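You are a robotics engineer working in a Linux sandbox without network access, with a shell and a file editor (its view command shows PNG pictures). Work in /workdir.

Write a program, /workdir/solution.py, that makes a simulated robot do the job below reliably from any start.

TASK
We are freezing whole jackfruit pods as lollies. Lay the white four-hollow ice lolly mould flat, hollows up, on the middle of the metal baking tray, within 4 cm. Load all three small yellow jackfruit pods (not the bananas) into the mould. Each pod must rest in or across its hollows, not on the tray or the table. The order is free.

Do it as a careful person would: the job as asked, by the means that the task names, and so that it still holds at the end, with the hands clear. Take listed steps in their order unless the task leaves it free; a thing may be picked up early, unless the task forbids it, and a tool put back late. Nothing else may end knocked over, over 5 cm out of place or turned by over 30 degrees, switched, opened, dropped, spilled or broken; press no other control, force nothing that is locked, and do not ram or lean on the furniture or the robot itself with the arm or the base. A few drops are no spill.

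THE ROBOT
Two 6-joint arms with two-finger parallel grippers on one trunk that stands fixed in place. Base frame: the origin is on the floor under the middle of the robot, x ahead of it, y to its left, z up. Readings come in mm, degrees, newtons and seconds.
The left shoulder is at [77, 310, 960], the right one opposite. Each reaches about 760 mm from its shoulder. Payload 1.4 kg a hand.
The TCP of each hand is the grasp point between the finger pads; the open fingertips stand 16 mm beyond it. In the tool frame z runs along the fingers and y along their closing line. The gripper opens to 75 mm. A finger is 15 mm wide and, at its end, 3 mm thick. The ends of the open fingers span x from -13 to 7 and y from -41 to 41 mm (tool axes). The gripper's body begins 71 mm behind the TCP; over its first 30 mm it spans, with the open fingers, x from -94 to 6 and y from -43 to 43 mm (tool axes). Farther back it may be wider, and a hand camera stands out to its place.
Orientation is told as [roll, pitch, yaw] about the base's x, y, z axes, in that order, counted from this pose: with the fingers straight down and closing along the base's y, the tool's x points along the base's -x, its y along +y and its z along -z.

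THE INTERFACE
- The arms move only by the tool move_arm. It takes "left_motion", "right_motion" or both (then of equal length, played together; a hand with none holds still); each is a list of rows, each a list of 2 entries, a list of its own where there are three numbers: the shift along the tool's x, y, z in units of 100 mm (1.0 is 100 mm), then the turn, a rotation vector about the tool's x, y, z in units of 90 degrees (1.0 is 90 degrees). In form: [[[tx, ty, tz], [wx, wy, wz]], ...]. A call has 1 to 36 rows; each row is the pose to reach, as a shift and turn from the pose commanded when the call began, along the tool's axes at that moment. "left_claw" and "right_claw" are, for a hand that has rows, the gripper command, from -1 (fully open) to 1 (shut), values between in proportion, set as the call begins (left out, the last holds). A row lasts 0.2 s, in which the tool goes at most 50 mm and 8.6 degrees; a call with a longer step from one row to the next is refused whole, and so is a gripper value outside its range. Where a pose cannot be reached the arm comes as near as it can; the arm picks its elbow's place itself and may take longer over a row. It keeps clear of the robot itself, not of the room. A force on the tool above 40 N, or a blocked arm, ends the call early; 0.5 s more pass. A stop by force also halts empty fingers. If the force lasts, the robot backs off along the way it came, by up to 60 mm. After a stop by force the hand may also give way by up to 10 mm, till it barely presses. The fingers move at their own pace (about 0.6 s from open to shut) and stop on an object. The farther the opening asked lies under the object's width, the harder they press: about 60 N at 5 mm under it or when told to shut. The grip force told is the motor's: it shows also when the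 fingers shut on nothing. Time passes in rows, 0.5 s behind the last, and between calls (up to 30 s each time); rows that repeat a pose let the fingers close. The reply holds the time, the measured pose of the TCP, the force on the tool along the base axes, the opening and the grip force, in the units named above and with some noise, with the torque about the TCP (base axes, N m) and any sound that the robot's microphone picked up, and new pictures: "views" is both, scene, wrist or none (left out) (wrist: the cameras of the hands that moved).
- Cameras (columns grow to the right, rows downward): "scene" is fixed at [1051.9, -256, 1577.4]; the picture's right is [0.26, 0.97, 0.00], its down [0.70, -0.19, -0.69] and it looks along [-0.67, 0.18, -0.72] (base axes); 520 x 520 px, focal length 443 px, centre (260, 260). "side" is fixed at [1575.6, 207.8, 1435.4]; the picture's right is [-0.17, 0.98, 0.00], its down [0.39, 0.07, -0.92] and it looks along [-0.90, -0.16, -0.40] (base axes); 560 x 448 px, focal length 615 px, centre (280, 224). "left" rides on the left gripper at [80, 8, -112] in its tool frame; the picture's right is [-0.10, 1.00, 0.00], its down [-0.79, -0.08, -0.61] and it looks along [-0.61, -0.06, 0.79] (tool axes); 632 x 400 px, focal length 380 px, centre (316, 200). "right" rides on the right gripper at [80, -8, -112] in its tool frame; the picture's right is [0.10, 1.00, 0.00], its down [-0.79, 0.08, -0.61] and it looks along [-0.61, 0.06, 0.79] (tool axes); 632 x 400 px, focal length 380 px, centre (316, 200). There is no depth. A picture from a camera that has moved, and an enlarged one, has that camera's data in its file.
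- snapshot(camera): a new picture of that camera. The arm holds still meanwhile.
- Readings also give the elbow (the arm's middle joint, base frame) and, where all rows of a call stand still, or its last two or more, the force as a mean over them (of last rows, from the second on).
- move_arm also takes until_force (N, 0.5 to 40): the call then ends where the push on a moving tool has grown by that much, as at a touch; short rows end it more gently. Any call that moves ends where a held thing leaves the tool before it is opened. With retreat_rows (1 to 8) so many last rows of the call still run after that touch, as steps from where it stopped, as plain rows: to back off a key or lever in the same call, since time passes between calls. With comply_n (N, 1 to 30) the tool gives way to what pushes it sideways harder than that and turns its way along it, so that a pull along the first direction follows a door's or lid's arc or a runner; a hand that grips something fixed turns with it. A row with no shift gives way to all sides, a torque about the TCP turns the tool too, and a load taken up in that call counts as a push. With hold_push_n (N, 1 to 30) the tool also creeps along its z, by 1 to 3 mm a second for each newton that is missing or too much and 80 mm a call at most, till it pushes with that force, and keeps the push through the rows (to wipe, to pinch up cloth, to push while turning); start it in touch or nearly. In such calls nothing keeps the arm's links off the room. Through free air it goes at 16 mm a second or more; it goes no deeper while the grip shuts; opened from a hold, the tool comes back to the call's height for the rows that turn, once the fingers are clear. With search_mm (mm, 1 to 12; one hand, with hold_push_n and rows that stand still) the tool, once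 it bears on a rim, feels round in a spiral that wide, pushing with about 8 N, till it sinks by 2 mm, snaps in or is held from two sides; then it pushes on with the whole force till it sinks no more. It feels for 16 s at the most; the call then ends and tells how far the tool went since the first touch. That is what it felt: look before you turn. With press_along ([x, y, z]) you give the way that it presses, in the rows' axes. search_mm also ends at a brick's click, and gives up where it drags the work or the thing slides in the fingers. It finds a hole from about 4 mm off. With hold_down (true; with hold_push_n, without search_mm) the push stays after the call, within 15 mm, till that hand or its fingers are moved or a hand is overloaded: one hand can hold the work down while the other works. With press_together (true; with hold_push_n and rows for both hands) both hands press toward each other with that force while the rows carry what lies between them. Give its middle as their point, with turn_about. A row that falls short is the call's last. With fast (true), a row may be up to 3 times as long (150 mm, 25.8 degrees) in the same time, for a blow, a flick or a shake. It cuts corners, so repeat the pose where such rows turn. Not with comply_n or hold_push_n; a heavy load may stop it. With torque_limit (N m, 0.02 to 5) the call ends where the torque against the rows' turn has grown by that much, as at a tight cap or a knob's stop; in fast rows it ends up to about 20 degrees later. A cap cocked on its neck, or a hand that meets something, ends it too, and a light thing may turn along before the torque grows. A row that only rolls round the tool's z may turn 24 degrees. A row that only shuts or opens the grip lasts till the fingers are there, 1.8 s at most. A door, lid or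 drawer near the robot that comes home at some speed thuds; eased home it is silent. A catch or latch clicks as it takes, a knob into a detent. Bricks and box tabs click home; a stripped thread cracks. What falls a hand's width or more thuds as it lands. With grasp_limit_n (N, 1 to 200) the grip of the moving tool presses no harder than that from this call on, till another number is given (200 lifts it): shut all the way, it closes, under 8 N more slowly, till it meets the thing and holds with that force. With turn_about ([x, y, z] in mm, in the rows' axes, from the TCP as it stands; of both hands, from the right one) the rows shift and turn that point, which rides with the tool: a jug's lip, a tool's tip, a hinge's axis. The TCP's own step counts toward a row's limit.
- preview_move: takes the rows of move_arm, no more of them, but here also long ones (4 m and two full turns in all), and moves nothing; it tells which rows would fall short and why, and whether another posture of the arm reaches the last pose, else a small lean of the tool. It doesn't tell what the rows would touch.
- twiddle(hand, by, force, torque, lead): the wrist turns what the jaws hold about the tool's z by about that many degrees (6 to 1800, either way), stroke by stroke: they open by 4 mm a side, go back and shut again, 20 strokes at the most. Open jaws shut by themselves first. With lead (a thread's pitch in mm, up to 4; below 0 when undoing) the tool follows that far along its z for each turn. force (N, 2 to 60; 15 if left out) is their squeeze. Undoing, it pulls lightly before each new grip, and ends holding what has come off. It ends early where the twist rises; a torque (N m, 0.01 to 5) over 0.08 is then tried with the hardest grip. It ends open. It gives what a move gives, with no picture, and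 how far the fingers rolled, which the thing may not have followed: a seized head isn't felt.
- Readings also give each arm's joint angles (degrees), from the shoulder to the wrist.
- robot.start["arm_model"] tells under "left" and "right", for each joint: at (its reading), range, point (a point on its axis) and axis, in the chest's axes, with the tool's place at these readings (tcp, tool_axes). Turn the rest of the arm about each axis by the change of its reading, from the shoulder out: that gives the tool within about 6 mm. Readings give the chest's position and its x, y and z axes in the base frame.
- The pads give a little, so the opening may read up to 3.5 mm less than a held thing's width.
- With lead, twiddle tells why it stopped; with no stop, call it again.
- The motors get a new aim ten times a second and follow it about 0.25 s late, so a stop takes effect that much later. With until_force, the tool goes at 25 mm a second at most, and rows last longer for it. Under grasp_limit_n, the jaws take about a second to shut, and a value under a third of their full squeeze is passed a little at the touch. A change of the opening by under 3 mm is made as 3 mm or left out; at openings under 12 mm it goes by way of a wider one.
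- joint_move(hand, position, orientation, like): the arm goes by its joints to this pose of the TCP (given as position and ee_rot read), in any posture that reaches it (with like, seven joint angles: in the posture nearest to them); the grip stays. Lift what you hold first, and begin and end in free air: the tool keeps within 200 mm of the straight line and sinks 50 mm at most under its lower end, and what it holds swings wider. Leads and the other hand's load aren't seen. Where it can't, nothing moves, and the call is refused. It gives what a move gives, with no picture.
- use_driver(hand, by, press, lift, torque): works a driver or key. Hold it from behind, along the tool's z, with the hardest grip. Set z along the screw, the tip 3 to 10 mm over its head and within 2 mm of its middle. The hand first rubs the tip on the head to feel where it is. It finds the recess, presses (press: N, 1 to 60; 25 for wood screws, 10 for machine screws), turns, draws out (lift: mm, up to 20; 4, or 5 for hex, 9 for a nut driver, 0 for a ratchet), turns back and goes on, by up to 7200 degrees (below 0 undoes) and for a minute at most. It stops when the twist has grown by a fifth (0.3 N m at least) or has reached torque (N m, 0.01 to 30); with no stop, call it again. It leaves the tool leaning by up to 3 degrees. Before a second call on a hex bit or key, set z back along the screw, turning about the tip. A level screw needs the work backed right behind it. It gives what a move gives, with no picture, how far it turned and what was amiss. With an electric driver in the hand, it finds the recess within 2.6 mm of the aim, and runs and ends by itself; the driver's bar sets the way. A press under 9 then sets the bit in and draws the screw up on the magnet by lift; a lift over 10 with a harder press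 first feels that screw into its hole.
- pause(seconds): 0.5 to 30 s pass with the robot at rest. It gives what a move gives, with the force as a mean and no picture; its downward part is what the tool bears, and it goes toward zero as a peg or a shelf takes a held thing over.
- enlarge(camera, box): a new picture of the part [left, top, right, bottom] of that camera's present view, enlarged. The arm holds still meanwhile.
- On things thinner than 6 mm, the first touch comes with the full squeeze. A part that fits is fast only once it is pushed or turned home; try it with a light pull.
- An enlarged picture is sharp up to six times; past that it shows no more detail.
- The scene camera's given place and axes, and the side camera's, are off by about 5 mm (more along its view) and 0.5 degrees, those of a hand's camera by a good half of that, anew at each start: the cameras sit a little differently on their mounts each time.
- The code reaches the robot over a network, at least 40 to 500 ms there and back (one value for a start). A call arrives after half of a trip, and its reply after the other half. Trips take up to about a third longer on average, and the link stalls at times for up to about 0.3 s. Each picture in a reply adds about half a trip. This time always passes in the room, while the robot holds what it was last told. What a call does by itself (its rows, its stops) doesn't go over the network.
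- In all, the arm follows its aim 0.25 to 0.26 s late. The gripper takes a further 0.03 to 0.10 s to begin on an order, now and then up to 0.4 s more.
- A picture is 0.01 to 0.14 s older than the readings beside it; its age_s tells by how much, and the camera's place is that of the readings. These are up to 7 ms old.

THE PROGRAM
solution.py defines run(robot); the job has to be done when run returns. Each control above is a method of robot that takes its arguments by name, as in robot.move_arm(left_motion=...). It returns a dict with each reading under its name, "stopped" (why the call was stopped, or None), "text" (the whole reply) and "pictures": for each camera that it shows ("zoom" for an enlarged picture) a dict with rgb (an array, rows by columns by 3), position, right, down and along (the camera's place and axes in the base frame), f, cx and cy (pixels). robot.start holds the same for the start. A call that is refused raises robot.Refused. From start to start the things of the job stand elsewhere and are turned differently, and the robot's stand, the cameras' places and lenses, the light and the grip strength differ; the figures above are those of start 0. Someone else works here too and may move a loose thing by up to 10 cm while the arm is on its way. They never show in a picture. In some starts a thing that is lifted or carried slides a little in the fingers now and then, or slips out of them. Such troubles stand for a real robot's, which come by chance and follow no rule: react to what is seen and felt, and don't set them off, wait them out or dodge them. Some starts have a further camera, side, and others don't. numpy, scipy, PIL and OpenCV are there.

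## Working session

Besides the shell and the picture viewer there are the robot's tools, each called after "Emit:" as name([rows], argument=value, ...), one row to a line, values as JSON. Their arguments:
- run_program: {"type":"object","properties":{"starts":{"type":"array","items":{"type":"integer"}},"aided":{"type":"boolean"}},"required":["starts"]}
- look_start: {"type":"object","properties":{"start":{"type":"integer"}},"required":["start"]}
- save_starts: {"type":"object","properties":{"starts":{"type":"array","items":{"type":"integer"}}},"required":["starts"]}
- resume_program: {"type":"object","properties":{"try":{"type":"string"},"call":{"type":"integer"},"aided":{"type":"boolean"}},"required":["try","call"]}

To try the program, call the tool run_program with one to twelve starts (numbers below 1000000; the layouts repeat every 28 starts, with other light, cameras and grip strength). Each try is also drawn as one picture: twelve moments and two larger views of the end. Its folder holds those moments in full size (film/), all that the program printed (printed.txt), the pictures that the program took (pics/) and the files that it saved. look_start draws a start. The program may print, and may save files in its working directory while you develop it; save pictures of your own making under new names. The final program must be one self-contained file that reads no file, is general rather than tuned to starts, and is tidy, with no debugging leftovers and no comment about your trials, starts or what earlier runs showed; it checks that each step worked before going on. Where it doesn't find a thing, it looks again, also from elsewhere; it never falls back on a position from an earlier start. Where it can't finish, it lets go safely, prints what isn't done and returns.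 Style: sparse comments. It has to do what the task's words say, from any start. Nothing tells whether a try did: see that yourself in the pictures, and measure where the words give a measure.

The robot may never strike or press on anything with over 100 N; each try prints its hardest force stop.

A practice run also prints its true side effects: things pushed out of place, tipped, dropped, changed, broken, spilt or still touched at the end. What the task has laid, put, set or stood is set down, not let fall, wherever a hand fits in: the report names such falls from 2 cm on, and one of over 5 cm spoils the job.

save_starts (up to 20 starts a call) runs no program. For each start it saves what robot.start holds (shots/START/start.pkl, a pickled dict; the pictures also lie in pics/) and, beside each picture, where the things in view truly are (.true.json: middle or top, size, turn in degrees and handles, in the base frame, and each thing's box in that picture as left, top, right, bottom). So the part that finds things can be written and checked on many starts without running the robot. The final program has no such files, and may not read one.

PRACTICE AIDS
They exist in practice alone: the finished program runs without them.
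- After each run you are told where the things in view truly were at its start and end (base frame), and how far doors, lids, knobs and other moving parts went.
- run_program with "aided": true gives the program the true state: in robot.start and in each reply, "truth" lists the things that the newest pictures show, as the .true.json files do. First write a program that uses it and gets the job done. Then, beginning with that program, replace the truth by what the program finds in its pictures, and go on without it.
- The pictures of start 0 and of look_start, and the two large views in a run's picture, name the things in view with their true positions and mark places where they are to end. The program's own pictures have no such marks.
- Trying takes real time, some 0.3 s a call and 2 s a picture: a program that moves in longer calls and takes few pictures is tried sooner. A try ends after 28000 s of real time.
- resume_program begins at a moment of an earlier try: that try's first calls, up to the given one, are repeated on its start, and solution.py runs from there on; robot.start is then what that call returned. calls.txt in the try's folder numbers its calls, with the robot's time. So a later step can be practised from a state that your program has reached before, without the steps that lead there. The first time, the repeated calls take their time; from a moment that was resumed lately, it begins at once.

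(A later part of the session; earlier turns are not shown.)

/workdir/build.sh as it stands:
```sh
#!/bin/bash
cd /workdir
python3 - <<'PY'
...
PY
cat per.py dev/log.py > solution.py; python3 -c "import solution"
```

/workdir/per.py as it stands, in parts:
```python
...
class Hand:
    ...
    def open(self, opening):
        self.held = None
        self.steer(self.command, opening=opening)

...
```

Emit:
resume_program(try="023_start258", call=11)

```text
start 258: the program ran to its end; ended at 378 s after 264 calls; force stops 0; side effects: none; picture: runs/024_start258/film.png
truly, at the start (base frame, mm): ice lolly mould middle [651.0, 200.0, 813.0], turned -90.0 degrees; tray top [630.0, -150.0, 804.0], turned -90.0 degrees; jackfruit pod middle [539.0, -387.0, 810.0], turned 0.0 degrees; jackfruit pod middle [518.0, 111.0, 810.0], turned -90.0 degrees; jackfruit pod middle [559.0, -480.0, 811.0], turned 0.0 degrees; baking tray middle [630.0, -150.0, 809.0], turned -90.0 degrees
truly, at the end (base frame, mm): ice lolly mould middle [634.0, -149.0, 817.0], turned -89.0 degrees; tray top [630.0, -151.0, 804.0], turned -90.0 degrees; jackfruit pod middle [656.0, -177.0, 816.0], turned 13.0 degrees; jackfruit pod middle [649.0, -121.0, 815.0], turned -156.0 degrees; jackfruit pod middle [656.0, -241.0, 816.0], turned -10.0 degrees
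truly, parts that move: cutlery drawer slides from 0 (shut) to 340 (open) mm: 0 at the start, 0 to 0 on the way, 0 at the end; dial turns from 0 (shut) to 355 (open) degrees: 0 at the start, 0 to 0 on the way, 0 at the end; linen drawer slides from 0 (shut) to 340 (open) mm: 0 at the start, 0 to 0 on the way, 0 at the end
Starting afresh: the right hand lost what it held
Done: the mould is on the tray with all three pods in it.
```

```bash
cd /workdir && sed -n 1,75p runs/024_start258/notes.txt | grep -vE '\[(snapshot|enlarge)\]|find_tray|find_pods|advance' | cut -c1-190
```

```text
0 [start] 
5 find_mould [762.4 189.7 826. ] yaw 0.2 tilt 0.0 agree 0.86 seen 1.00 1.6s
7 find_mould [762.4 189.7 826. ] yaw 0.2 tilt 0.0 agree 0.85 seen 1.00 0.8s
10 survey ===== off 357.6 loose 3 loaded [] rel [107.8 334.7]
11 next_step MOULD left cost 586 grasp [676.6 219.8 821.2] yaw 0.2 tilt 42.0 o48 release [596.6 219.8 821.2] yaw 0.2 tilt 42.0 False
13 go left [604.7 214.4 917.7] yaw -8.9 tilt 36.0 miss [-9.  -1.1  9.4] open 75.0 lag 1.6 
15 find_mould_closely [752.2 196.4 808.3] yaw 5.1 tilt 4.6 agree 0.92 seen 1.00 0.6s
16 learn left [-3.2 -0.9  4.5  0.2]
20 go left [671.4 220.7 853.2] yaw 1.9 tilt 42.0 miss [ 0.3 -0.3  9.5] open 48.0 lag 1.5 
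22 find_mould_closely [760.7 192.1 827.2] yaw 2.1 tilt 0.3 agree 0.89 seen 0.86 0.0s
23 learn left [-3.  -0.8  4.7  0.2]
24 go left [673.8 219.3 853.2] yaw 1.9 tilt 42.1 miss [-2.1  1.1  8.8] open 48.0 lag 1.5 
29 go left [673.8 219.3 821.2] yaw 1.9 tilt 42.1 miss [1.1 0.1 1. ] open 48.0 lag -3.5 
31 grip left 14.6
32 go left [674.1 219.  820.3] yaw 2.0 tilt 42.1 miss [0. 0. 0.] open 14.6 lag -1.6 
34 go left [647.4 219.  820.3] yaw 2.0 tilt 42.1 miss [4.3 0.9 0.4] open 14.6 lag -1.6 
37 go left [620.8 219.  820.3] yaw 2.0 tilt 42.1 miss [ 3.7  1.2 -1.5] open 14.6 lag 0.1 
40 go left [594.1 219.  820.3] yaw 2.0 tilt 42.1 miss [ 2.4  0.6 -2.3] open 14.6 lag 2.6 
42 go left [594.1 219.  819.3] yaw 2.0 tilt 42.1 miss [ 2.4  0.6 -1.3] open 14.6 lag 2.6 
44 open left 28.6 28.7
46 go left [593.4 219.8 885. ] yaw 2.2 tilt 42.5 miss [-7.9  0.4 -2.6] open 28.7 lag 13.3 
47 move_mould ok
49 go left [270. 450. 980.] yaw -0.0 tilt 0.0 miss [-3.2 -0.8 10.5] open 75.0 lag 2.6 
54 find_mould [688.4 192.7 826. ] yaw 0.3 tilt 0.0 agree 0.77 seen 1.00 1.4s
56 find_mould [688.7 192.7 826. ] yaw 0.1 tilt 0.0 agree 0.82 seen 1.00 0.7s
59 survey ===== off 342.0 loose 3 loaded [] rel [ 34.2 337.9]
60 next_step MOULD left cost 317 grasp [662.2 309.7 825.9] yaw 0.1 tilt 45.0 o48 release [593.6  -4.  829.9] yaw -0.3 tilt 45.0 False
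62 go left [619.8 192.6 885. ] yaw 0.1 tilt 36.0 miss [-7.3 -0.3  4.4] open 75.0 lag 1.4 
64 find_mould_closely [682.6 193.3 825.8] yaw 1.7 tilt 0.2 agree 0.90 seen 0.96 0.0s
65 learn left [-3.1 -0.4  5.1  0.2]
68 go left [654.  308.9 858. ] yaw 1.1 tilt 45.0 miss [-3.5  0.1  6.9] open 48.0 lag -1.0 
70 find_mould_closely [685.6 189.  825.5] yaw 0.8 tilt 0.3 agree 0.85 seen 0.62 0.0s
71 learn left [-3.1 -0.5  5.1  0.7]
73 go left [657.6 305.7 857.3] yaw 0.9 tilt 45.1 miss [-3.8  1.5  7.6] open 48.0 lag -0.4 
76 go left [657.6 305.7 825.3] yaw 0.9 tilt 45.1 miss [-3.2  0.1 -2.9] open 48.0 lag -1.8 
78 find_mould_closely [686.2 188.1 825.6] yaw 0.9 tilt 0.1 agree 0.71 seen 0.52 0.6s
80 grip left 7.6
83 go left [659.1 303.5 857.3] yaw 0.5 tilt 45.6 miss [-0.6  1.2 -0.8] open 7.4 lag 24.5 
85 find_mould_closely [676.8 188.4 855.1] yaw -3.7 tilt 1.3 agree 0.73 seen 0.41 2.0s
87 go left [660.3 305.1 856.8] yaw 0.9 tilt 46.0 miss [0.  0.  2.3] open 7.4 lag 22.0 
89 go left [653.  273.4 856.8] yaw 1.2 tilt 45.9 miss [-11.4   3.2   1.9] open 7.4 lag 19.6 
92 go left [645.8 241.6 856.8] yaw 1.4 tilt 45.9 miss [-9.6  2.6  0. ] open 7.4 lag 19.0 
95 go left [638.6 209.9 856.8] yaw 1.7 tilt 45.8 miss [-10.1   2.9  -2.2] open 7.4 lag 20.6 
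99 go left [631.3 178.1 856.8] yaw 2.0 tilt 45.8 miss [1.6 0.4 6. ] open 7.4 lag 16.1 
103 go left [624.1 146.4 856.8] yaw 2.3 tilt 45.7 miss [0.2 1.2 8.3] open 7.4 lag 8.1 
```

Emit:
resume_program(try="023_start286", call=26)

```text
start 286: the program ran to its end; ended at 308 s after 201 calls; force stops 0; side effects: none; picture: runs/025_start286/film.png
truly, at the start (base frame, mm): ice lolly mould middle [651.0, 200.0, 813.0], turned -90.0 degrees; tray top [630.0, -150.0, 804.0], turned -90.0 degrees; jackfruit pod middle [539.0, -387.0, 810.0], turned 0.0 degrees; jackfruit pod middle [518.0, 111.0, 810.0], turned -90.0 degrees; jackfruit pod middle [559.0, -480.0, 811.0], turned 0.0 degrees; baking tray middle [630.0, -150.0, 809.0], turned -90.0 degrees
truly, at the end (base frame, mm): ice lolly mould middle [634.0, -149.0, 817.0], turned -89.0 degrees; tray top [630.0, -150.0, 804.0], turned -90.0 degrees; jackfruit pod middle [638.0, -208.0, 840.0], turned 11.0 degrees; jackfruit pod middle [644.0, -120.0, 815.0], turned -167.0 degrees; jackfruit pod middle [650.0, -58.0, 816.0], turned -5.0 degrees
truly, parts that move: cutlery drawer slides from 0 (shut) to 340 (open) mm: 0 at the start, 0 to 0 on the way, 0 at the end; dial turns from 0 (shut) to 355 (open) degrees: 0 at the start, 0 to 0 on the way, 0 at the end; linen drawer slides from 0 (shut) to 340 (open) mm: 0 at the start, 0 to 0 on the way, 0 at the end
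Starting afresh: the right hand lost what it held
While letting go: the right arm stopped: stopped in row 1 (right hand): the held thing left the tool; the commanded pose is now the measured one
Done: the mould is on the tray with all three pods in it.
```

```bash
cd /workdir && grep -E 'survey|RAISED|SHORT|next_step|BUMP|grip|empty' runs/025_start286/notes.txt | cut -c1-200; echo;  grep -E 'survey|RAISED|SHORT|next_step|BUMP|grip|empty' runs/024_start258/notes.txt | cut -c1-200
```

```text
10 survey ===== off 405.7 loose 3 loaded [] rel [ 70.9 397.4]
11 next_step MOULD left cost 349 grasp [713.1 358.1 825.1] yaw -5.0 tilt 51.0 o48 release [613.9 -27.9 829.1] yaw 0.2 tilt 51.0 False
30 grip left 7.9
92 go left [621.1 -17.7 828.1] yaw 5.4 tilt 51.6 miss [ 0.2 -2.6  9.7] open 6.7 lag -25.3 SHORT
109 survey ===== off 34.0 loose 3 loaded [] rel [-1.9 10.2]
110 next_step MOULD right cost 56 grasp [ 633.  -146.7  830.8] yaw 2.7 tilt 36.0 o48 release [ 641.4 -156.6  830.8] yaw 0.2 tilt 36.0 False
129 grip right 20.4
161 survey ===== off 27.1 loose 3 loaded [] rel [4.  2.8]
162 next_step POD right cost 130 grasp [ 549.5 -388.8  821.7] yaw -18.3 tilt 18.0 o62 release [ 644.8 -186.4  843.3] yaw 13.2 tilt 36.0 True
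195 grip right 35.0
214 advance RAISED Setback('the right hand lost what it held')
215 move_pod RAISED Setback('the right hand lost what it held')
217 go RAISED Setback('the right arm stopped: stopped in row 1 (right hand): the held thing left the tool; the commanded pose is now the measured one')
231 survey ===== off 27.1 loose 2 loaded [[-28.0, -69.0, 0.0]] rel [4.  2.8]
232 next_step POD right cost 180 grasp [524.1  93.6 820.7] yaw 59.8 tilt 42.0 o62 release [ 649.  -123.5  842.7] yaw 1.2 tilt 42.0 True
267 grip right 32.5
320 empty right True 13.1
335 survey ===== off 26.8 loose 1 loaded [[-28.0, -69.0, -0.0], [0.0, 31.0, -13.0]] rel [4.2 2.3]
336 next_step POD right cost 260 grasp [ 566.6 -481.9  821.7] yaw 8.3 tilt 27.0 o62 release [640.6 -65.8 842.4] yaw 13.3 tilt 45.0 True
370 grip right 34.6
436 empty right True 11.4
451 survey ===== off 26.7 loose 0 loaded [[-28.0, -69.0, 0.0], [-0.0, 31.0, -13.0], [3.0, 91.0, 5.0]] rel [4.4 2. ]

10 survey ===== off 357.6 loose 3 loaded [] rel [107.8 334.7]
11 next_step MOULD left cost 586 grasp [676.6 219.8 821.2] yaw 0.2 tilt 42.0 o48 release [596.6 219.8 821.2] yaw 0.2 tilt 42.0 False
31 grip left 14.6
59 survey ===== off 342.0 loose 3 loaded [] rel [ 34.2 337.9]
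60 next_step MOULD left cost 317 grasp [662.2 309.7 825.9] yaw 0.1 tilt 45.0 o48 release [593.6  -4.  829.9] yaw -0.3 tilt 45.0 False
80 grip left 7.6
155 survey ===== off 64.4 loose 3 loaded [] rel [-32.4  10.9]
156 next_step MOULD right cost 56 grasp [ 597.8 -133.9  830.8] yaw -1.2 tilt 36.0 o48 release [ 636.7 -145.   830.8] yaw -0.4 tilt 36.0 False
176 grip right 17.8
212 survey ===== off 27.8 loose 3 loaded [] rel [3.3 2.5]
213 next_step POD right cost 130 grasp [ 542.4 -378.   821.7] yaw -11.8 tilt 18.0 o62 release [ 639.3 -174.6  843.3] yaw 12.9 tilt 36.0 True
248 grip right 35.8
296 empty right True 11.5
311 survey ===== off 27.6 loose 2 loaded [[8.0, -31.0, 6.0]] rel [3.5 2.5]
312 next_step POD right cost 148 grasp [ 560.2 -470.2  821.8] yaw 9.7 tilt 21.0 o62 release [ 647.5 -233.7  843.3] yaw 1.0 tilt 36.0 True
347 grip right 33.8
390 go right [ 642.7 -236.8  840.9] yaw 1.0 tilt 33.1 miss [4.  0.8 5.8] open 34.0 lag -22.6 SHORT
414 empty right True 10.8
429 survey ===== off 27.5 loose 1 loaded [[8.0, -90.0, 0.0], [8.0, -31.0, 8.0]] rel [3.6 2.5]
430 next_step POD right cost 180 grasp [521.2 104.9 820.7] yaw 61.2 tilt 42.0 o62 release [ 644.2 -112.1  842.7] yaw 1.0 tilt 42.0 True
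468 grip right 30.6
470 go RAISED Setback('the right hand lost what it held')
471 move_pod RAISED Setback('the right hand lost what it held')
486 survey ===== off 27.6 loose 1 loaded [[8.0, -90.0, 1.0], [8.0, -31.0, 6.0]] rel [3.4 2.5]
487 next_step POD right cost 240 grasp [523.5 107.1 820.4] yaw 69.8 tilt 45.0 o62 release [ 644.3 -112.1  842.7] yaw 1.0 tilt 42.0 True
519 grip right 31.4
570 empty right True 12.0
585 survey ===== off 27.2 loose 0 loaded [[7.0, 29.0, 13.0], [8.0, -90.0, -0.0], [8.0, -31.0, 6.0]] rel [3.8 1.6]
```

View /workdir/runs/025_start286/film.png

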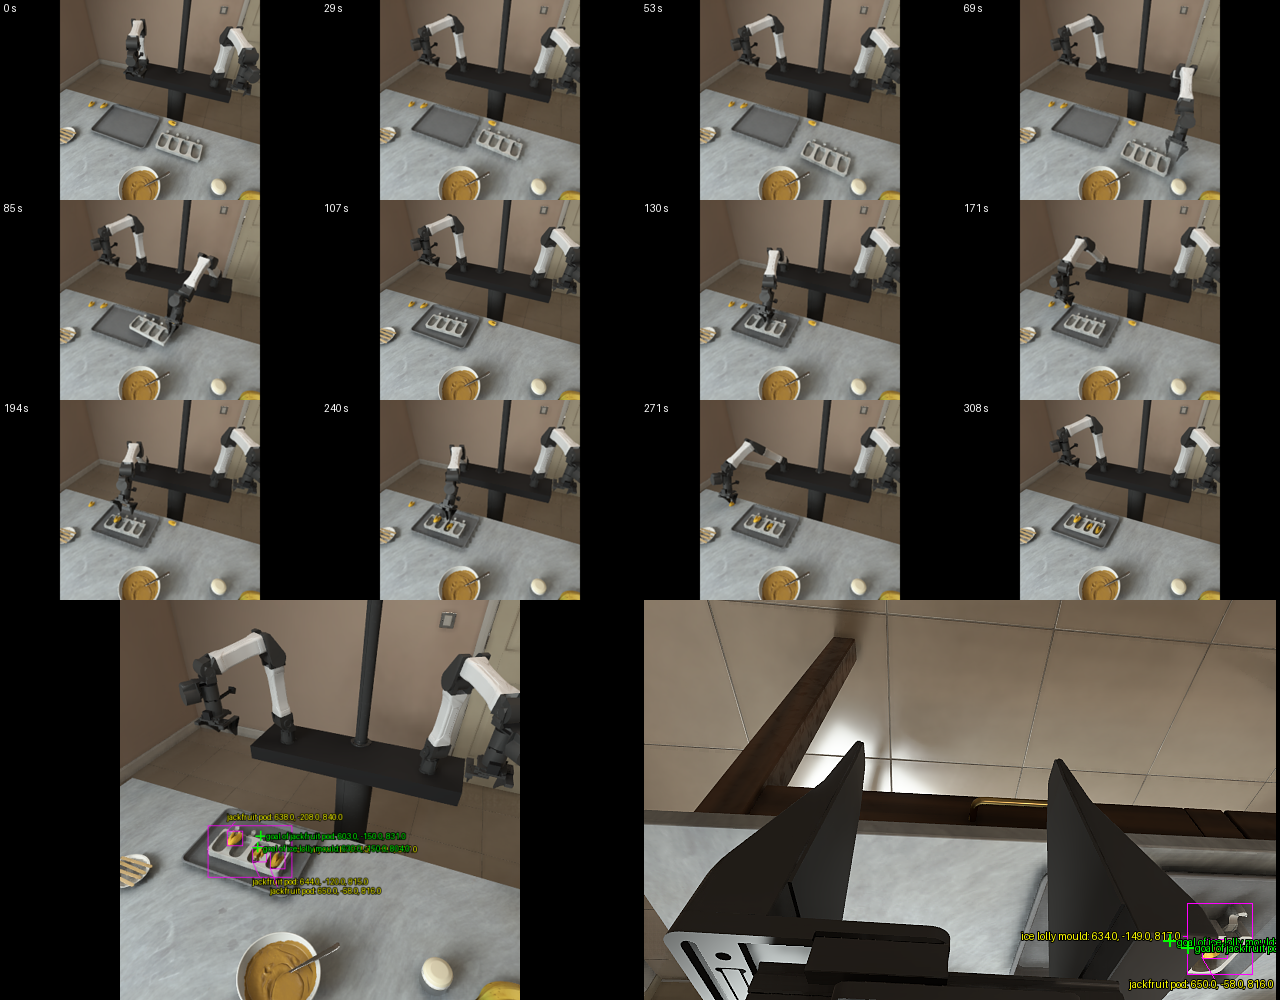

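```bash
cd /workdir && ./build.sh && cat src/b_view.py && sed -n 70,111p src/c_find.py && awk 'length>120' per.py | wc -l && (python -m pyflakes per.py 2>&1 | head -5); grep -nE 'open\(|import |pickle|truth|start [0-9]|trial' per.py | head -30
```

```text
# ---------------------------------------------------------------- pictures

@dataclass
class View:
    """A picture with its camera (x right, y down, z along) and the pixels that show the room."""
    rgb: np.ndarray
    camera: Pose
    f: float
    centre: np.ndarray
    clear: np.ndarray

    @staticmethod
    def of(picture):
        axes = np.array([picture[k] for k in ("right", "down", "along")], float).T
        camera = Pose(np.array(picture["position"], float), Rotation.from_matrix(axes).as_matrix())
        rgb = np.ascontiguousarray(picture["rgb"], np.uint8)
        return View(rgb, camera, float(picture["f"]), np.array([picture["cx"], picture["cy"]], float),
                    np.ones(rgb.shape[:2], np.uint8))

    def project(self, points):
        q = (np.asarray(points, float) - self.camera.p) @ self.camera.R
        return self.centre + self.f * q[..., :2] / np.maximum(q[..., 2:], 1e-3)

    def on_plane(self, pixels, z):
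        q = (np.asarray(pixels, float) - self.centre) / self.f
        ray = np.concatenate([q, np.ones_like(q[..., :1])], -1) @ self.camera.R.T
        return self.camera.p + ray * (z - self.camera.p[2]) / np.minimum(ray[..., 2:], -1e-3)

    def shows(self, pixels):
        return map_coordinates(self.clear, [pixels[..., 1] - 0.5, pixels[..., 0] - 0.5], order=0) > 0

    def from_above(self, image, x, y, z):
        """The image laid on the grid x by y at height z, and where the grid is in view."""
        uv = self.project(np.stack(np.broadcast_arrays(x[:, None], y, z), -1)).clip(-9, 9999).astype(np.float32)
        top = cv2.remap(image, uv[..., 0] - 0.5, uv[..., 1] - 0.5, cv2.INTER_LINEAR, borderMode=cv2.BORDER_REPLICATE)
        return top, self.shows(uv).astype(np.uint8)

    def grey(self):
        return self.rgb.astype(np.float32).mean(2)

    def balanced(self):
        """The colours, scaled so that the worktop comes out as (1, 1, 1)."""
        rgb = cv2.GaussianBlur(self.rgb.astype(np.float32), (0, 0), 0.8) + 1
        sample = rgb[::4, ::4][self.clear[::4, ::4] > 0]
        sample = sample[sample.mean(1) >= np.median(sample.mean(1))]
        blueness = sample[:, 2] / sample[:, 0]
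        return rgb / np.median(sample[blueness >= np.percentile(blueness, 60)], axis=0)

    def greys_only(self):
        """The view without the floor, the black robot and coloured things."""
        rgb = self.balanced()
        other = (rgb[..., 0] > 1.25 * rgb[..., 2] + 0.02) | (rgb.mean(2) < 0.3)
        other = cv2.morphologyEx(other.astype(np.uint8), cv2.MORPH_OPEN, np.ones((3, 3)))
        return replace(self, clear=self.clear & (1 - cv2.dilate(other, np.ones((5, 5)))))


@dataclass
class Edges:
    """Points on a thing's edges with tangents; if sided, the brighter side lies to the tangent's right."""
    points: np.ndarray
    tangents: np.ndarray
    sided: bool

    @staticmethod
    def along(lines, step, sided=True):
        points, tangents = [], []
        for line in lines:
            line = np.asarray(line, float)
            line = np.pad(line, ((0, 0), (0, 3 - line.shape[1])))
            run = np.r_[0, np.cumsum(np.linalg.norm(np.diff(line, axis=0), axis=1))]
            n = max(1, round(run[-1] / step))
            at = (np.arange(n) + 0.5) * run[-1] / n
            k = np.searchsorted(run, at) - 1
            tangent = (line[k + 1] - line[k]) / (run[k + 1] - run[k])[:, None]
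            points.append(line[k] + tangent * (at - run[k])[:, None])
            tangents.append(tangent)
        return Edges(np.vstack(points), np.vstack(tangents), sided)


def mould_edges():
    side = np.array(HOLLOW_SIDE, float)
    spline, _ = splprep(np.r_[side, side[-2::-1] * [1, -1]].T, s=0, per=True)
    hollow = np.array(splev(np.linspace(0, 1, 200), spline)).T
    a, b = MOULD_HALF
    lines = [hollow + [0, y] for y in HOLLOW_Y]
    lines += [[(a, b - 9), (a, 9 - b)], [(a - 9, -b), (9 - a, -b)], [(9 - a, b), (a - 9, b)]]
    lines += [[(-a, y + 12), (-a, y + HOLLOW_PITCH - 12)] for y in HOLLOW_Y[:3]]
    return Edges.along(lines, 3.0)


def rounded_box(half, radius, z):
    outline = []
    for k, signs in enumerate([(1, 1), (-1, 1), (-1, -1), (1, -1)]):
        t = np.radians(90 * k + np.linspace(0, 90, 10))
        corner = (half - radius) * signs + radius * np.c_[np.cos(t), np.sin(t)]
        outline += [(x, y, z) for x, y in corner]
    return outline + outline[:1]


def tray_edges(eye=None):
    """The rim's two edges and, given the eye's place in the tray's frame, the floor's where it shows."""
    inner = TRAY_HALF - 6.5
    rim = Edges.along([rounded_box(TRAY_HALF, 20, -1.5), rounded_box(inner, 14, 0)], 4.0, sided=False)
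    if eye is None:
        return rim
    floor = Edges.along([rounded_box(TRAY_FLOOR_HALF, 8, TRAY_FLOOR - TRAY_RIM)], 4.0)
    ray = eye - floor.points
    shown = (abs(floor.points - ray * floor.points[:, 2:] / ray[:, 2:])[:, :2] < inner - 5).all(1)
    return Edges(np.r_[rim.points, floor.points[shown]], np.r_[rim.tangents, floor.tangents[shown]], False)


def finger_edges(opening):
    one = FINGER + [0, opening / 2, 0]
    return Edges.along([one[::-1], one * [1, -1, 1]], 0.8)


MOULD_EDGES = mould_edges()


@dataclass
class Fit:
    pose: Pose
    agree: float  # share of the visible edge points that lie on an edge of the picture
    seen: float  # share of the edge points that are visible

    @property
    def score(self):
        return self.agree * np.sqrt(self.seen)


def fit_edges(view, edges, pose, spread, pivot=None, reach=8.0):
    """Move pose till the edges lie on the picture's; spread is its doubt in x, y, z and turns about pivot."""
    grey = cv2.GaussianBlur(view.grey(), (0, 0), 0.6)
    prior = np.diag(np.asarray(spread, float) ** -2.0)
    pivot = pose.p if pivot is None else pivot
    moved = np.zeros(6)
    for span in np.maximum(reach * np.array([1, 0.7, 0.5, 0.3, 0.2, 0.1]), 2.5):
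        X = pose(edges.points)
        uv = view.project(X)
        t = view.project(X + 0.1 * edges.tangents @ pose.R.T) - uv
        normal = np.c_[-t[:, 1], t[:, 0]] / (np.linalg.norm(t, axis=1, keepdims=True) + 1e-9)
        s = 0.5 * np.arange(-int(2 * span) - 4, int(2 * span) + 5)
        probes = uv[:, None] + s[:, None] * normal[:, None]
        profile = map_coordinates(grey, [probes[..., 1] - 0.5, probes[..., 0] - 0.5], order=1, mode="nearest")
        shown = view.shows(probes)
        rise = 2 * gaussian_filter1d(profile, 1.2, order=1) / (profile.mean(1, keepdims=True) + 20) * shown
        rise = rise if edges.sided else abs(rise)
        k = np.argmax((rise * np.exp(-0.5 * (s / span) ** 2))[:, 2:-2], 1) + 2
        before, peak, after = (rise[np.arange(len(k)), k + d] for d in (-1, 0, 1))
        offset = s[k] + 0.5 * np.clip(0.5 * (before - after) / np.minimum(before - 2 * peak + after, -1e-6), -1, 1)
        visible = shown[:, len(s) // 2]
        found = visible & (peak > 0.012) & (peak >= before) & (peak >= after)
        motions = list(np.eye(3)) + [np.cross(np.radians(axis), X - pivot - moved[:3]) for axis in np.eye(3)]
        J = np.stack([((view.project(X + 0.01 * m) - uv) * normal).sum(1) * 100 for m in motions], 1)
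        step = np.zeros(6)
        for scale in np.maximum(span * np.array([1, 0.6, 0.4, 0.3]), 0.8):
            weight = 0.1 * found * np.minimum(peak / 0.04, 1) / (1 + ((offset - J @ step) / scale) ** 2) ** 2
            step = np.linalg.solve(J.T @ (weight[:, None] * J) + prior, J.T @ (weight * offset) - prior @ moved)
        R, about = from_rotvec(step[3:]), pivot + moved[:3]
        pose = Pose(R @ (pose.p - about) + about + step[:3], R @ pose.R)
        moved += step
    agree = (found * np.exp(-0.5 * (offset - J @ step) ** 2)).sum() / max(visible.sum(), 1)
    return Fit(pose, float(agree), float(visible.mean()))


def search_edges(view, edges, z, centre, half, yaws, cell=3.0, keep=5):
    """Likeliest flat poses of a thing whose edges lie at height z, within half (x, y) of centre."""
    def directions(g):
        return g if edges.sided else np.stack([g[..., 0] ** 2 - g[..., 1] ** 2, 2 * g[..., 0] * g[..., 1]], -1)

    r = int(np.linalg.norm(edges.points, axis=1).max() / cell) + 2
    n = (np.asarray(half) * np.ones(2) / cell).astype(int)
    x, y = (centre[i] + cell / 2 * np.arange(-2 * (n[i] + r), 2 * (n[i] + r) + 1) for i in (0, 1))
    top, shown = view.from_above(view.grey(), x, y, z)
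    top = cv2.GaussianBlur(np.log(top + 20), (0, 0), 2.0)[::2, ::2]
    shown = cv2.erode(shown[::2, ::2], np.ones((3, 3)))
    slope = np.dstack(np.gradient(top)) * shown[..., None]
    slope = directions(slope / np.sqrt((slope ** 2).sum(2, keepdims=True) + 0.02 ** 2)).astype(np.float32)
    peaks = []
    for yaw in yaws:
        R = turn("z", yaw)
        at = np.rint((edges.points @ R.T)[:, :2] / cell).astype(int) + r
        template = np.zeros((2 * r + 1, 2 * r + 1, 2), np.float32)
        np.add.at(template, tuple(at.T), directions(np.cross(edges.tangents @ R.T, UP)[:, :2]))
        match = cv2.matchTemplate(slope, template, cv2.TM_CCORR)
        tops = np.argwhere(match == cv2.dilate(match, np.ones((9, 9))))
        for i, j in tops[np.argsort(-match[tuple(tops.T)])[:3]]:
            peaks.append((match[i, j], centre[0] + cell * (i - n[0]), centre[1] + cell * (j - n[1]), yaw))
    best = []
    for _, px, py, yaw in sorted(peaks, reverse=True):
        if all(np.hypot(px - q.p[0], py - q.p[1]) > 15 or abs(wrap(yaw - q.yaw)) > 12 for q in best):
            best.append(Pose.flat(px, py, z, yaw))
            if len(best) == keep:
                break
    return best




def fit_tray(view, pose):
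    return fit_roughly(view, tray_edges(pose.inverse()(view.camera.p)), pose)


def find_tray(view, centre, half, yaws, cell):
    """The tray, sought at three heights because the camera is not quite where it is said to be."""
    z = TABLE_Z + TRAY_RIM
    fit = best(fit_tray(view, pose) for offset in (-22, 0, 22)
               for pose in search_edges(view, tray_edges(), z + offset, centre, half, yaws, cell, 4))
    fit = best(fit_tray(view, fit.pose.shifted(step)) for step in grid((6, 6), 3))
    return replace(fit, pose=at_height(view, fit.pose, z))


def find_mould(view, z, centre, half, yaws, cell):
    fit = best(fit_roughly(view, MOULD_EDGES, pose @ Pose(step))
               for pose in search_edges(view, MOULD_EDGES, z, centre, half, yaws, cell, 6) for step in grid((5, 3), 3))
    return replace(fit, pose=at_height(view, fit.pose, z))


def find_mould_closely(view, guess, pivot):
    """The mould's full pose in a hand's picture; it may have tipped about the pivot, or lie elsewhere."""
    def refine(pose):
        return fit_edges(view, MOULD_EDGES, pose, (6, 6, 6, 4, 4, 4), pivot, 14)

    def search(angles, half, yaws, keep):
        tip = Pose(pivot, from_rotvec(guess.R @ angles)) @ Pose(-pivot)
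        levelled = replace(view, camera=tip.inverse() @ view.camera)
        poses = search_edges(levelled, MOULD_EDGES, guess.p[2], guess.p, half, guess.yaw + yaws, 2.0, keep)
        return [refine(tip @ pose) for pose in poses]

    yellow = cv2.dilate((yellowness(view) > 0.3).astype(np.uint8), np.ones((9, 9)))
    view = replace(view, clear=view.clear & (1 - yellow))
    fit = refine(guess)
    if fit.agree < 0.78:
        tips = product((-5, 0, 5), (-7, -3.5, 0, 3.5, 7), [0])
        fit = best([fit] + [search(angles, 44, np.arange(-8, 9, 4), 1)[0] for angles in tips])
    if fit.agree < 0.7:
        others = [other for pitch in (-4, 0, 4) for other in search((0, pitch, 0), 130, np.arange(0, 360, 4), 5)]
        fit = best([fit] + [other for other in others if other.agree > max(fit.agree, 0.6) + 0.05])
    return best([fit, refine(fit.pose)])
0
python3.13: No module named pyflakes
6:from dataclasses import dataclass, field, replace
7:from itertools import product
9:import cv2
10:import numpy as np
11:from scipy.interpolate import splev, splprep
12:from scipy.ndimage import gaussian_filter1d, map_coordinates
13:from scipy.optimize import least_squares
14:from scipy.spatial.transform import Rotation
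646:    def open(self, opening):
651:        self.open(12)
1060:        hand.open(hand.held + 14)
1170:            hand.open(hand.held + 8)
1171:            hand.open(hand.opening - 5)
1201:        hand.open(FULL_OPENING)
```

```bash
cd /workdir && cat build.sh; python - <<'EOF'
import ast,re,collections
s=open('per.py').read(); t=ast.parse(s)
names=collections.Counter(re.findall(r'[A-Za-z_]\w*',s))
defs=[n.name for n in ast.walk(t) if isinstance(n,(ast.FunctionDef,ast.ClassDef))]
defs+=[a.asname or a.name for n in ast.walk(t) if isinstance(n,(ast.Import,ast.ImportFrom)) for a in n.names]
defs+=[x.id for n in t.body if isinstance(n,ast.Assign) for x in ast.walk(n) if isinstance(x,ast.Name) and isinstance(x.ctx,ast.Store)]
print('unused:',[d for d in defs if names[d]<2])
print(len(s.splitlines()), [i for i,l in enumerate(s.splitlines()) if l!=l.rstrip()][:5], s.count('\n\n\n\n'))
EOF
```

```text
#!/bin/bash
cd /workdir
python3 - <<'PY'
parts=[open(f'src/{n}.py').read().strip('\n') for n in 'a_head b_view c_find d_arm e_plan f_job'.split()]
open('per.py','w').write('\n\n\n'.join(parts)+'\n')
PY
cat per.py dev/log.py > solution.py; python3 -c "import solution"
unused: ['__call__', '__matmul__', 'least_squares']
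1251 [] 0
```

```bash
cd /workdir && sed -i '/^from scipy.optimize import least_squares$/d' src/a_head.py && ./build.sh && cp per.py solution.py && python -c "import solution" && tail -5 solution.py
```

```text
def run(robot):
    undone = Job(robot).work()
    print("Not done: " + "; ".join(undone) if undone else "Done: the mould is on the tray with all three pods in it.")
```

Emit:
run_program(starts=[400,401,402,403,404,405,406,407,408,409,410,411])

```text
start 400: the program ran to its end; ended at 244 s after 172 calls; force stops 0; side effects: none; picture: runs/026_start400/film.png
truly, at the start (base frame, mm): ice lolly mould middle [551.0, 250.0, 813.0], turned -90.0 degrees; tray top [530.0, -100.0, 804.0], turned -90.0 degrees; jackfruit pod middle [439.0, -337.0, 810.0], turned 0.0 degrees; jackfruit pod middle [418.0, 161.0, 810.0], turned -90.0 degrees; jackfruit pod middle [459.0, -430.0, 811.0], turned 0.0 degrees; baking tray middle [530.0, -100.0, 809.0], turned -90.0 degrees; linen drawer middle [607.0, -295.0, 698.0], slid to 0.0 (shut 0.0, open 340.0)
truly, at the end (base frame, mm): ice lolly mould middle [532.0, -101.0, 817.0], turned -90.0 degrees; tray top [530.0, -100.0, 804.0], turned -90.0 degrees; jackfruit pod middle [556.0, -131.0, 816.0], turned 4.0 degrees; jackfruit pod middle [542.0, -73.0, 815.0], turned -170.0 degrees; jackfruit pod middle [553.0, -194.0, 816.0], turned -14.0 degrees
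truly, parts that move: linen drawer slides from 0 (shut) to 340 (open) mm: 0 at the start, 0 to 0 on the way, 0 at the end; cutlery drawer slides from 0 (shut) to 340 (open) mm: 0 at the start, 0 to 0 on the way, 0 at the end; dial turns from 0 (shut) to 355 (open) degrees: 0 at the start, 0 to 0 on the way, 0 at the end
Done: the mould is on the tray with all three pods in it.

start 401: the program ran to its end; ended at 229 s after 172 calls; force stops 0; side effects: none; picture: runs/026_start401/film.png
truly, at the start (base frame, mm): ice lolly mould middle [551.0, 350.0, 813.0], turned -90.0 degrees; tray top [530.0, 0.0, 804.0], turned -90.0 degrees; jackfruit pod middle [439.0, -237.0, 810.0], turned 0.0 degrees; jackfruit pod middle [418.0, 261.0, 810.0], turned -90.0 degrees; jackfruit pod middle [459.0, -330.0, 811.0], turned 0.0 degrees; baking tray middle [530.0, 0.0, 809.0], turned -90.0 degrees
truly, at the end (base frame, mm): ice lolly mould middle [536.0, 2.0, 817.0], turned -90.0 degrees; tray top [530.0, 0.0, 804.0], turned -90.0 degrees; jackfruit pod middle [560.0, -26.0, 817.0], turned 8.0 degrees; jackfruit pod middle [552.0, 92.0, 815.0], turned -169.0 degrees; jackfruit pod middle [558.0, -91.0, 816.0], turned -11.0 degrees
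truly, parts that move: cutlery drawer slides from 0 (shut) to 340 (open) mm: 0 at the start, 0 to 0 on the way, 0 at the end; dial turns from 0 (shut) to 355 (open) degrees: 0 at the start, 0 to 0 on the way, 0 at the end; linen drawer slides from 0 (shut) to 340 (open) mm: 0 at the start, 0 to 0 on the way, 0 at the end
Starting afresh: the pod is not where it was
Done: the mould is on the tray with all three pods in it.

start 402: the program ran to its end; ended at 225 s after 165 calls; force stops 0; side effects: none; picture: runs/026_start402/film.png
truly, at the start (base frame, mm): ice lolly mould middle [551.0, 250.0, 813.0], turned -90.0 degrees; tray top [530.0, -100.0, 804.0], turned -90.0 degrees; jackfruit pod middle [439.0, -337.0, 810.0], turned 0.0 degrees; jackfruit pod middle [418.0, 161.0, 810.0], turned -90.0 degrees; jackfruit pod middle [459.0, -430.0, 811.0], turned 0.0 degrees; baking tray middle [530.0, -100.0, 809.0], turned -90.0 degrees
truly, at the end (base frame, mm): ice lolly mould middle [535.0, -101.0, 817.0], turned -90.0 degrees; tray top [530.0, -100.0, 804.0], turned -90.0 degrees; jackfruit pod middle [554.0, -130.0, 816.0], turned 8.0 degrees; jackfruit pod middle [543.0, -71.0, 815.0], turned -170.0 degrees; jackfruit pod middle [554.0, -193.0, 816.0], turned -10.0 degrees
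truly, parts that move: cutlery drawer slides from 0 (shut) to 340 (open) mm: 0 at the start, 0 to 0 on the way, 0 at the end; dial turns from 0 (shut) to 355 (open) degrees: 0 at the start, 0 to 0 on the way, 0 at the end; linen drawer slides from 0 (shut) to 340 (open) mm: 0 at the start, 0 to 0 on the way, 0 at the end
Done: the mould is on the tray with all three pods in it.

start 403: the program ran to its end; ended at 290 s after 167 calls; force stops 0; side effects: none; picture: runs/026_start403/film.png
truly, at the start (base frame, mm): ice lolly mould middle [551.0, 350.0, 813.0], turned -90.0 degrees; tray top [530.0, 0.0, 804.0], turned -90.0 degrees; jackfruit pod middle [439.0, -237.0, 810.0], turned 0.0 degrees; jackfruit pod middle [418.0, 261.0, 810.0], turned -90.0 degrees; jackfruit pod middle [459.0, -330.0, 811.0], turned 0.0 degrees; baking tray middle [530.0, 0.0, 809.0], turned -90.0 degrees; linen drawer middle [607.0, -195.0, 698.0], slid to 0.0 (shut 0.0, open 340.0)
truly, at the end (base frame, mm): ice lolly mould middle [535.0, 2.0, 817.0], turned -90.0 degrees; tray top [530.0, 0.0, 804.0], turned -90.0 degrees; jackfruit pod middle [559.0, -27.0, 816.0], turned 10.0 degrees; jackfruit pod middle [547.0, 31.0, 815.0], turned -167.0 degrees; jackfruit pod middle [555.0, -91.0, 816.0], turned -9.0 degrees
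truly, parts that move: linen drawer slides from 0 (shut) to 340 (open) mm: 0 at the start, 0 to 0 on the way, 0 at the end; cutlery drawer slides from 0 (shut) to 340 (open) mm: 0 at the start, 0 to 0 on the way, 0 at the end; dial turns from 0 (shut) to 355 (open) degrees: 0 at the start, 0 to 0 on the way, 0 at the end
Done: the mould is on the tray with all three pods in it.

start 404: the program ran to its end; ended at 245 s after 161 calls; force stops 0; side effects: none; picture: runs/026_start404/film.png
truly, at the start (base frame, mm): ice lolly mould middle [551.0, 350.0, 813.0], turned -90.0 degrees; tray top [530.0, 0.0, 804.0], turned -90.0 degrees; jackfruit pod middle [439.0, -237.0, 810.0], turned 0.0 degrees; jackfruit pod middle [418.0, 261.0, 810.0], turned -90.0 degrees; jackfruit pod middle [459.0, -330.0, 811.0], turned 0.0 degrees; baking tray middle [530.0, 0.0, 809.0], turned -90.0 degrees
truly, at the end (base frame, mm): ice lolly mould middle [536.0, 3.0, 817.0], turned -91.0 degrees; tray top [530.0, 0.0, 804.0], turned -90.0 degrees; jackfruit pod middle [558.0, -26.0, 816.0], turned 6.0 degrees; jackfruit pod middle [553.0, 32.0, 815.0], turned -172.0 degrees; jackfruit pod middle [556.0, -90.0, 816.0], turned -11.0 degrees
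truly, parts that move: cutlery drawer slides from 0 (shut) to 340 (open) mm: 0 at the start, 0 to 0 on the way, 0 at the end; dial turns from 0 (shut) to 355 (open) degrees: 0 at the start, 0 to 0 on the way, 0 at the end; linen drawer slides from 0 (shut) to 340 (open) mm: 0 at the start, 0 to 0 on the way, 0 at the end
Done: the mould is on the tray with all three pods in it.

start 405: the program ran to its end; ended at 294 s after 184 calls; force stops 0; side effects: none; picture: runs/026_start405/film.png
truly, at the start (base frame, mm): ice lolly mould middle [551.0, 350.0, 813.0], turned -90.0 degrees; tray top [530.0, 0.0, 804.0], turned -90.0 degrees; jackfruit pod middle [439.0, -237.0, 810.0], turned 0.0 degrees; jackfruit pod middle [418.0, 261.0, 810.0], turned -90.0 degrees; jackfruit pod middle [459.0, -330.0, 811.0], turned 0.0 degrees; baking tray middle [530.0, 0.0, 809.0], turned -90.0 degrees
truly, at the end (base frame, mm): ice lolly mould middle [532.0, -1.0, 817.0], turned -90.0 degrees; tray top [530.0, 0.0, 804.0], turned -90.0 degrees; jackfruit pod middle [553.0, -30.0, 816.0], turned 12.0 degrees; jackfruit pod middle [547.0, 28.0, 815.0], turned -171.0 degrees; jackfruit pod middle [554.0, -94.0, 816.0], turned -9.0 degrees
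truly, parts that move: cutlery drawer slides from 0 (shut) to 340 (open) mm: 0 at the start, 0 to 0 on the way, 0 at the end; dial turns from 0 (shut) to 355 (open) degrees: 0 at the start, 0 to 0 on the way, 0 at the end; linen drawer slides from 0 (shut) to 340 (open) mm: 0 at the start, 0 to 0 on the way, 0 at the end
Done: the mould is on the tray with all three pods in it.

start 406: the program ran to its end; ended at 230 s after 191 calls; force stops 0; side effects: none; picture: runs/026_start406/film.png
truly, at the start (base frame, mm): ice lolly mould middle [501.0, 400.0, 813.0], turned -90.0 degrees; tray top [480.0, 50.0, 804.0], turned -90.0 degrees; jackfruit pod middle [389.0, -187.0, 810.0], turned 0.0 degrees; jackfruit pod middle [368.0, 311.0, 810.0], turned -90.0 degrees; jackfruit pod middle [409.0, -280.0, 811.0], turned 0.0 degrees; baking tray middle [480.0, 50.0, 809.0], turned -90.0 degrees; linen drawer middle [557.0, -145.0, 698.0], slid to 0.0 (shut 0.0, open 340.0); cutlery drawer middle [557.0, 445.0, 698.0], slid to 0.0 (shut 0.0, open 340.0)
truly, at the end (base frame, mm): ice lolly mould middle [482.0, 50.0, 817.0], turned -90.0 degrees; tray top [480.0, 50.0, 804.0], turned -90.0 degrees; jackfruit pod middle [505.0, 20.0, 816.0], turned 3.0 degrees; jackfruit pod middle [495.0, 79.0, 815.0], turned -171.0 degrees; jackfruit pod middle [501.0, -42.0, 816.0], turned -13.0 degrees
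truly, parts that move: linen drawer slides from 0 (shut) to 340 (open) mm: 0 at the start, 0 to 0 on the way, 0 at the end; cutlery drawer slides from 0 (shut) to 340 (open) mm: 0 at the start, 0 to 0 on the way, 0 at the end; dial turns from 0 (shut) to 355 (open) degrees: 0 at the start, 0 to 0 on the way, 0 at the end
Done: the mould is on the tray with all three pods in it.

start 407: the program ran to its end; ended at 217 s after 165 calls; force stops 0; side effects: none; picture: runs/026_start407/film.png
truly, at the start (base frame, mm): ice lolly mould middle [551.0, 350.0, 813.0], turned -90.0 degrees; tray top [530.0, 0.0, 804.0], turned -90.0 degrees; jackfruit pod middle [439.0, -237.0, 810.0], turned 0.0 degrees; jackfruit pod middle [418.0, 261.0, 810.0], turned -90.0 degrees; jackfruit pod middle [459.0, -330.0, 811.0], turned 0.0 degrees; baking tray middle [530.0, 0.0, 809.0], turned -90.0 degrees
truly, at the end (base frame, mm): ice lolly mould middle [528.0, 4.0, 817.0], turned -90.0 degrees; tray top [530.0, 0.0, 804.0], turned -90.0 degrees; jackfruit pod middle [549.0, -24.0, 816.0], turned 12.0 degrees; jackfruit pod middle [545.0, 33.0, 815.0], turned -170.0 degrees; jackfruit pod middle [550.0, -88.0, 816.0], turned -8.0 degrees
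truly, parts that move: cutlery drawer slides from 0 (shut) to 340 (open) mm: 0 at the start, 0 to 0 on the way, 0 at the end; dial turns from 0 (shut) to 355 (open) degrees: 0 at the start, 0 to 0 on the way, 0 at the end; linen drawer slides from 0 (shut) to 340 (open) mm: 0 at the start, 0 to 0 on the way, 0 at the end
Done: the mould is on the tray with all three pods in it.

start 408: the program ran to its end; ended at 270 s after 162 calls; force stops 0; side effects: none; picture: runs/026_start408/film.png
truly, at the start (base frame, mm): ice lolly mould middle [551.0, 300.0, 813.0], turned -90.0 degrees; tray top [530.0, -50.0, 804.0], turned -90.0 degrees; jackfruit pod middle [439.0, -287.0, 810.0], turned 0.0 degrees; jackfruit pod middle [418.0, 211.0, 810.0], turned -90.0 degrees; jackfruit pod middle [459.0, -380.0, 811.0], turned 0.0 degrees; baking tray middle [530.0, -50.0, 809.0], turned -90.0 degrees; linen drawer middle [607.0, -245.0, 698.0], slid to 0.0 (shut 0.0, open 340.0)
truly, at the end (base frame, mm): ice lolly mould middle [533.0, -54.0, 817.0], turned -90.0 degrees; tray top [530.0, -50.0, 804.0], turned -90.0 degrees; jackfruit pod middle [556.0, -84.0, 816.0], turned 6.0 degrees; jackfruit pod middle [549.0, 35.0, 815.0], turned -171.0 degrees; jackfruit pod middle [553.0, -147.0, 816.0], turned -18.0 degrees
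truly, parts that move: linen drawer slides from 0 (shut) to 340 (open) mm: 0 at the start, 0 to 0 on the way, 0 at the end; cutlery drawer slides from 0 (shut) to 340 (open) mm: 0 at the start, 0 to 0 on the way, 0 at the end; dial turns from 0 (shut) to 355 (open) degrees: 0 at the start, 0 to 0 on the way, 0 at the end
Done: the mould is on the tray with all three pods in it.

start 409: the program ran to its end; ended at 266 s after 187 calls; force stops 0; side effects: none; picture: runs/026_start409/film.png
truly, at the start (base frame, mm): ice lolly mould middle [551.0, 200.0, 813.0], turned -90.0 degrees; tray top [530.0, -150.0, 804.0], turned -90.0 degrees; jackfruit pod middle [439.0, -387.0, 810.0], turned 0.0 degrees; jackfruit pod middle [418.0, 111.0, 810.0], turned -90.0 degrees; jackfruit pod middle [459.0, -480.0, 811.0], turned 0.0 degrees; baking tray middle [530.0, -150.0, 809.0], turned -90.0 degrees
truly, at the end (base frame, mm): ice lolly mould middle [534.0, -146.0, 817.0], turned -90.0 degrees; tray top [530.0, -150.0, 804.0], turned -90.0 degrees; jackfruit pod middle [558.0, -175.0, 816.0], turned -1.0 degrees; jackfruit pod middle [547.0, -116.0, 815.0], turned -172.0 degrees; jackfruit pod middle [556.0, -238.0, 816.0], turned -11.0 degrees; baking tray middle [530.0, -150.0, 809.0], turned -90.0 degrees
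truly, parts that move: cutlery drawer slides from 0 (shut) to 340 (open) mm: 0 at the start, 0 to 0 on the way, 0 at the end; dial turns from 0 (shut) to 355 (open) degrees: 0 at the start, 0 to 0 on the way, 0 at the end; linen drawer slides from 0 (shut) to 340 (open) mm: 0 at the start, 0 to 0 on the way, 0 at the end
Starting afresh: the right hand lost what it held
Done: the mould is on the tray with all three pods in it.

start 410: the program ran to its end; ended at 248 s after 178 calls; force stops 0; side effects: none; picture: runs/026_start410/film.png
truly, at the start (base frame, mm): ice lolly mould middle [601.0, 250.0, 813.0], turned -90.0 degrees; tray top [580.0, -100.0, 804.0], turned -90.0 degrees; jackfruit pod middle [489.0, -337.0, 810.0], turned 0.0 degrees; jackfruit pod middle [468.0, 161.0, 810.0], turned -90.0 degrees; jackfruit pod middle [509.0, -430.0, 811.0], turned 0.0 degrees; baking tray middle [580.0, -100.0, 809.0], turned -90.0 degrees
truly, at the end (base frame, mm): ice lolly mould middle [583.0, -100.0, 817.0], turned -90.0 degrees; tray top [580.0, -100.0, 804.0], turned -90.0 degrees; jackfruit pod middle [603.0, -129.0, 816.0], turned 9.0 degrees; jackfruit pod middle [590.0, -71.0, 815.0], turned -169.0 degrees; jackfruit pod middle [603.0, -193.0, 816.0], turned -15.0 degrees
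truly, parts that move: cutlery drawer slides from 0 (shut) to 340 (open) mm: 0 at the start, 0 to 0 on the way, 0 at the end; dial turns from 0 (shut) to 355 (open) degrees: 0 at the start, 0 to 0 on the way, 0 at the end; linen drawer slides from 0 (shut) to 340 (open) mm: 0 at the start, 0 to 0 on the way, 0 at the end
Done: the mould is on the tray with all three pods in it.

start 411: the program ran to its end; ended at 242 s after 175 calls; force stops 0; side effects: none; picture: runs/026_start411/film.png
truly, at the start (base frame, mm): ice lolly mould middle [651.0, 350.0, 813.0], turned -90.0 degrees; tray top [630.0, 0.0, 804.0], turned -90.0 degrees; jackfruit pod middle [539.0, -237.0, 810.0], turned 0.0 degrees; jackfruit pod middle [518.0, 261.0, 810.0], turned -90.0 degrees; jackfruit pod middle [559.0, -330.0, 811.0], turned 0.0 degrees; baking tray middle [630.0, 0.0, 809.0], turned -90.0 degrees
truly, at the end (base frame, mm): ice lolly mould middle [632.0, 3.0, 817.0], turned -93.0 degrees; tray top [630.0, 0.0, 804.0], turned -90.0 degrees; jackfruit pod middle [649.0, -26.0, 816.0], turned 11.0 degrees; jackfruit pod middle [647.0, 93.0, 815.0], turned 175.0 degrees; jackfruit pod middle [643.0, -88.0, 817.0], turned 0.0 degrees
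truly, parts that move: cutlery drawer slides from 0 (shut) to 340 (open) mm: 0 at the start, 0 to 0 on the way, 0 at the end; dial turns from 0 (shut) to 355 (open) degrees: 0 at the start, 0 to 0 on the way, 0 at the end; linen drawer slides from 0 (shut) to 340 (open) mm: 0 at the start, 0 to 0 on the way, 0 at the end
Done: the mould is on the tray with all three pods in it.
```

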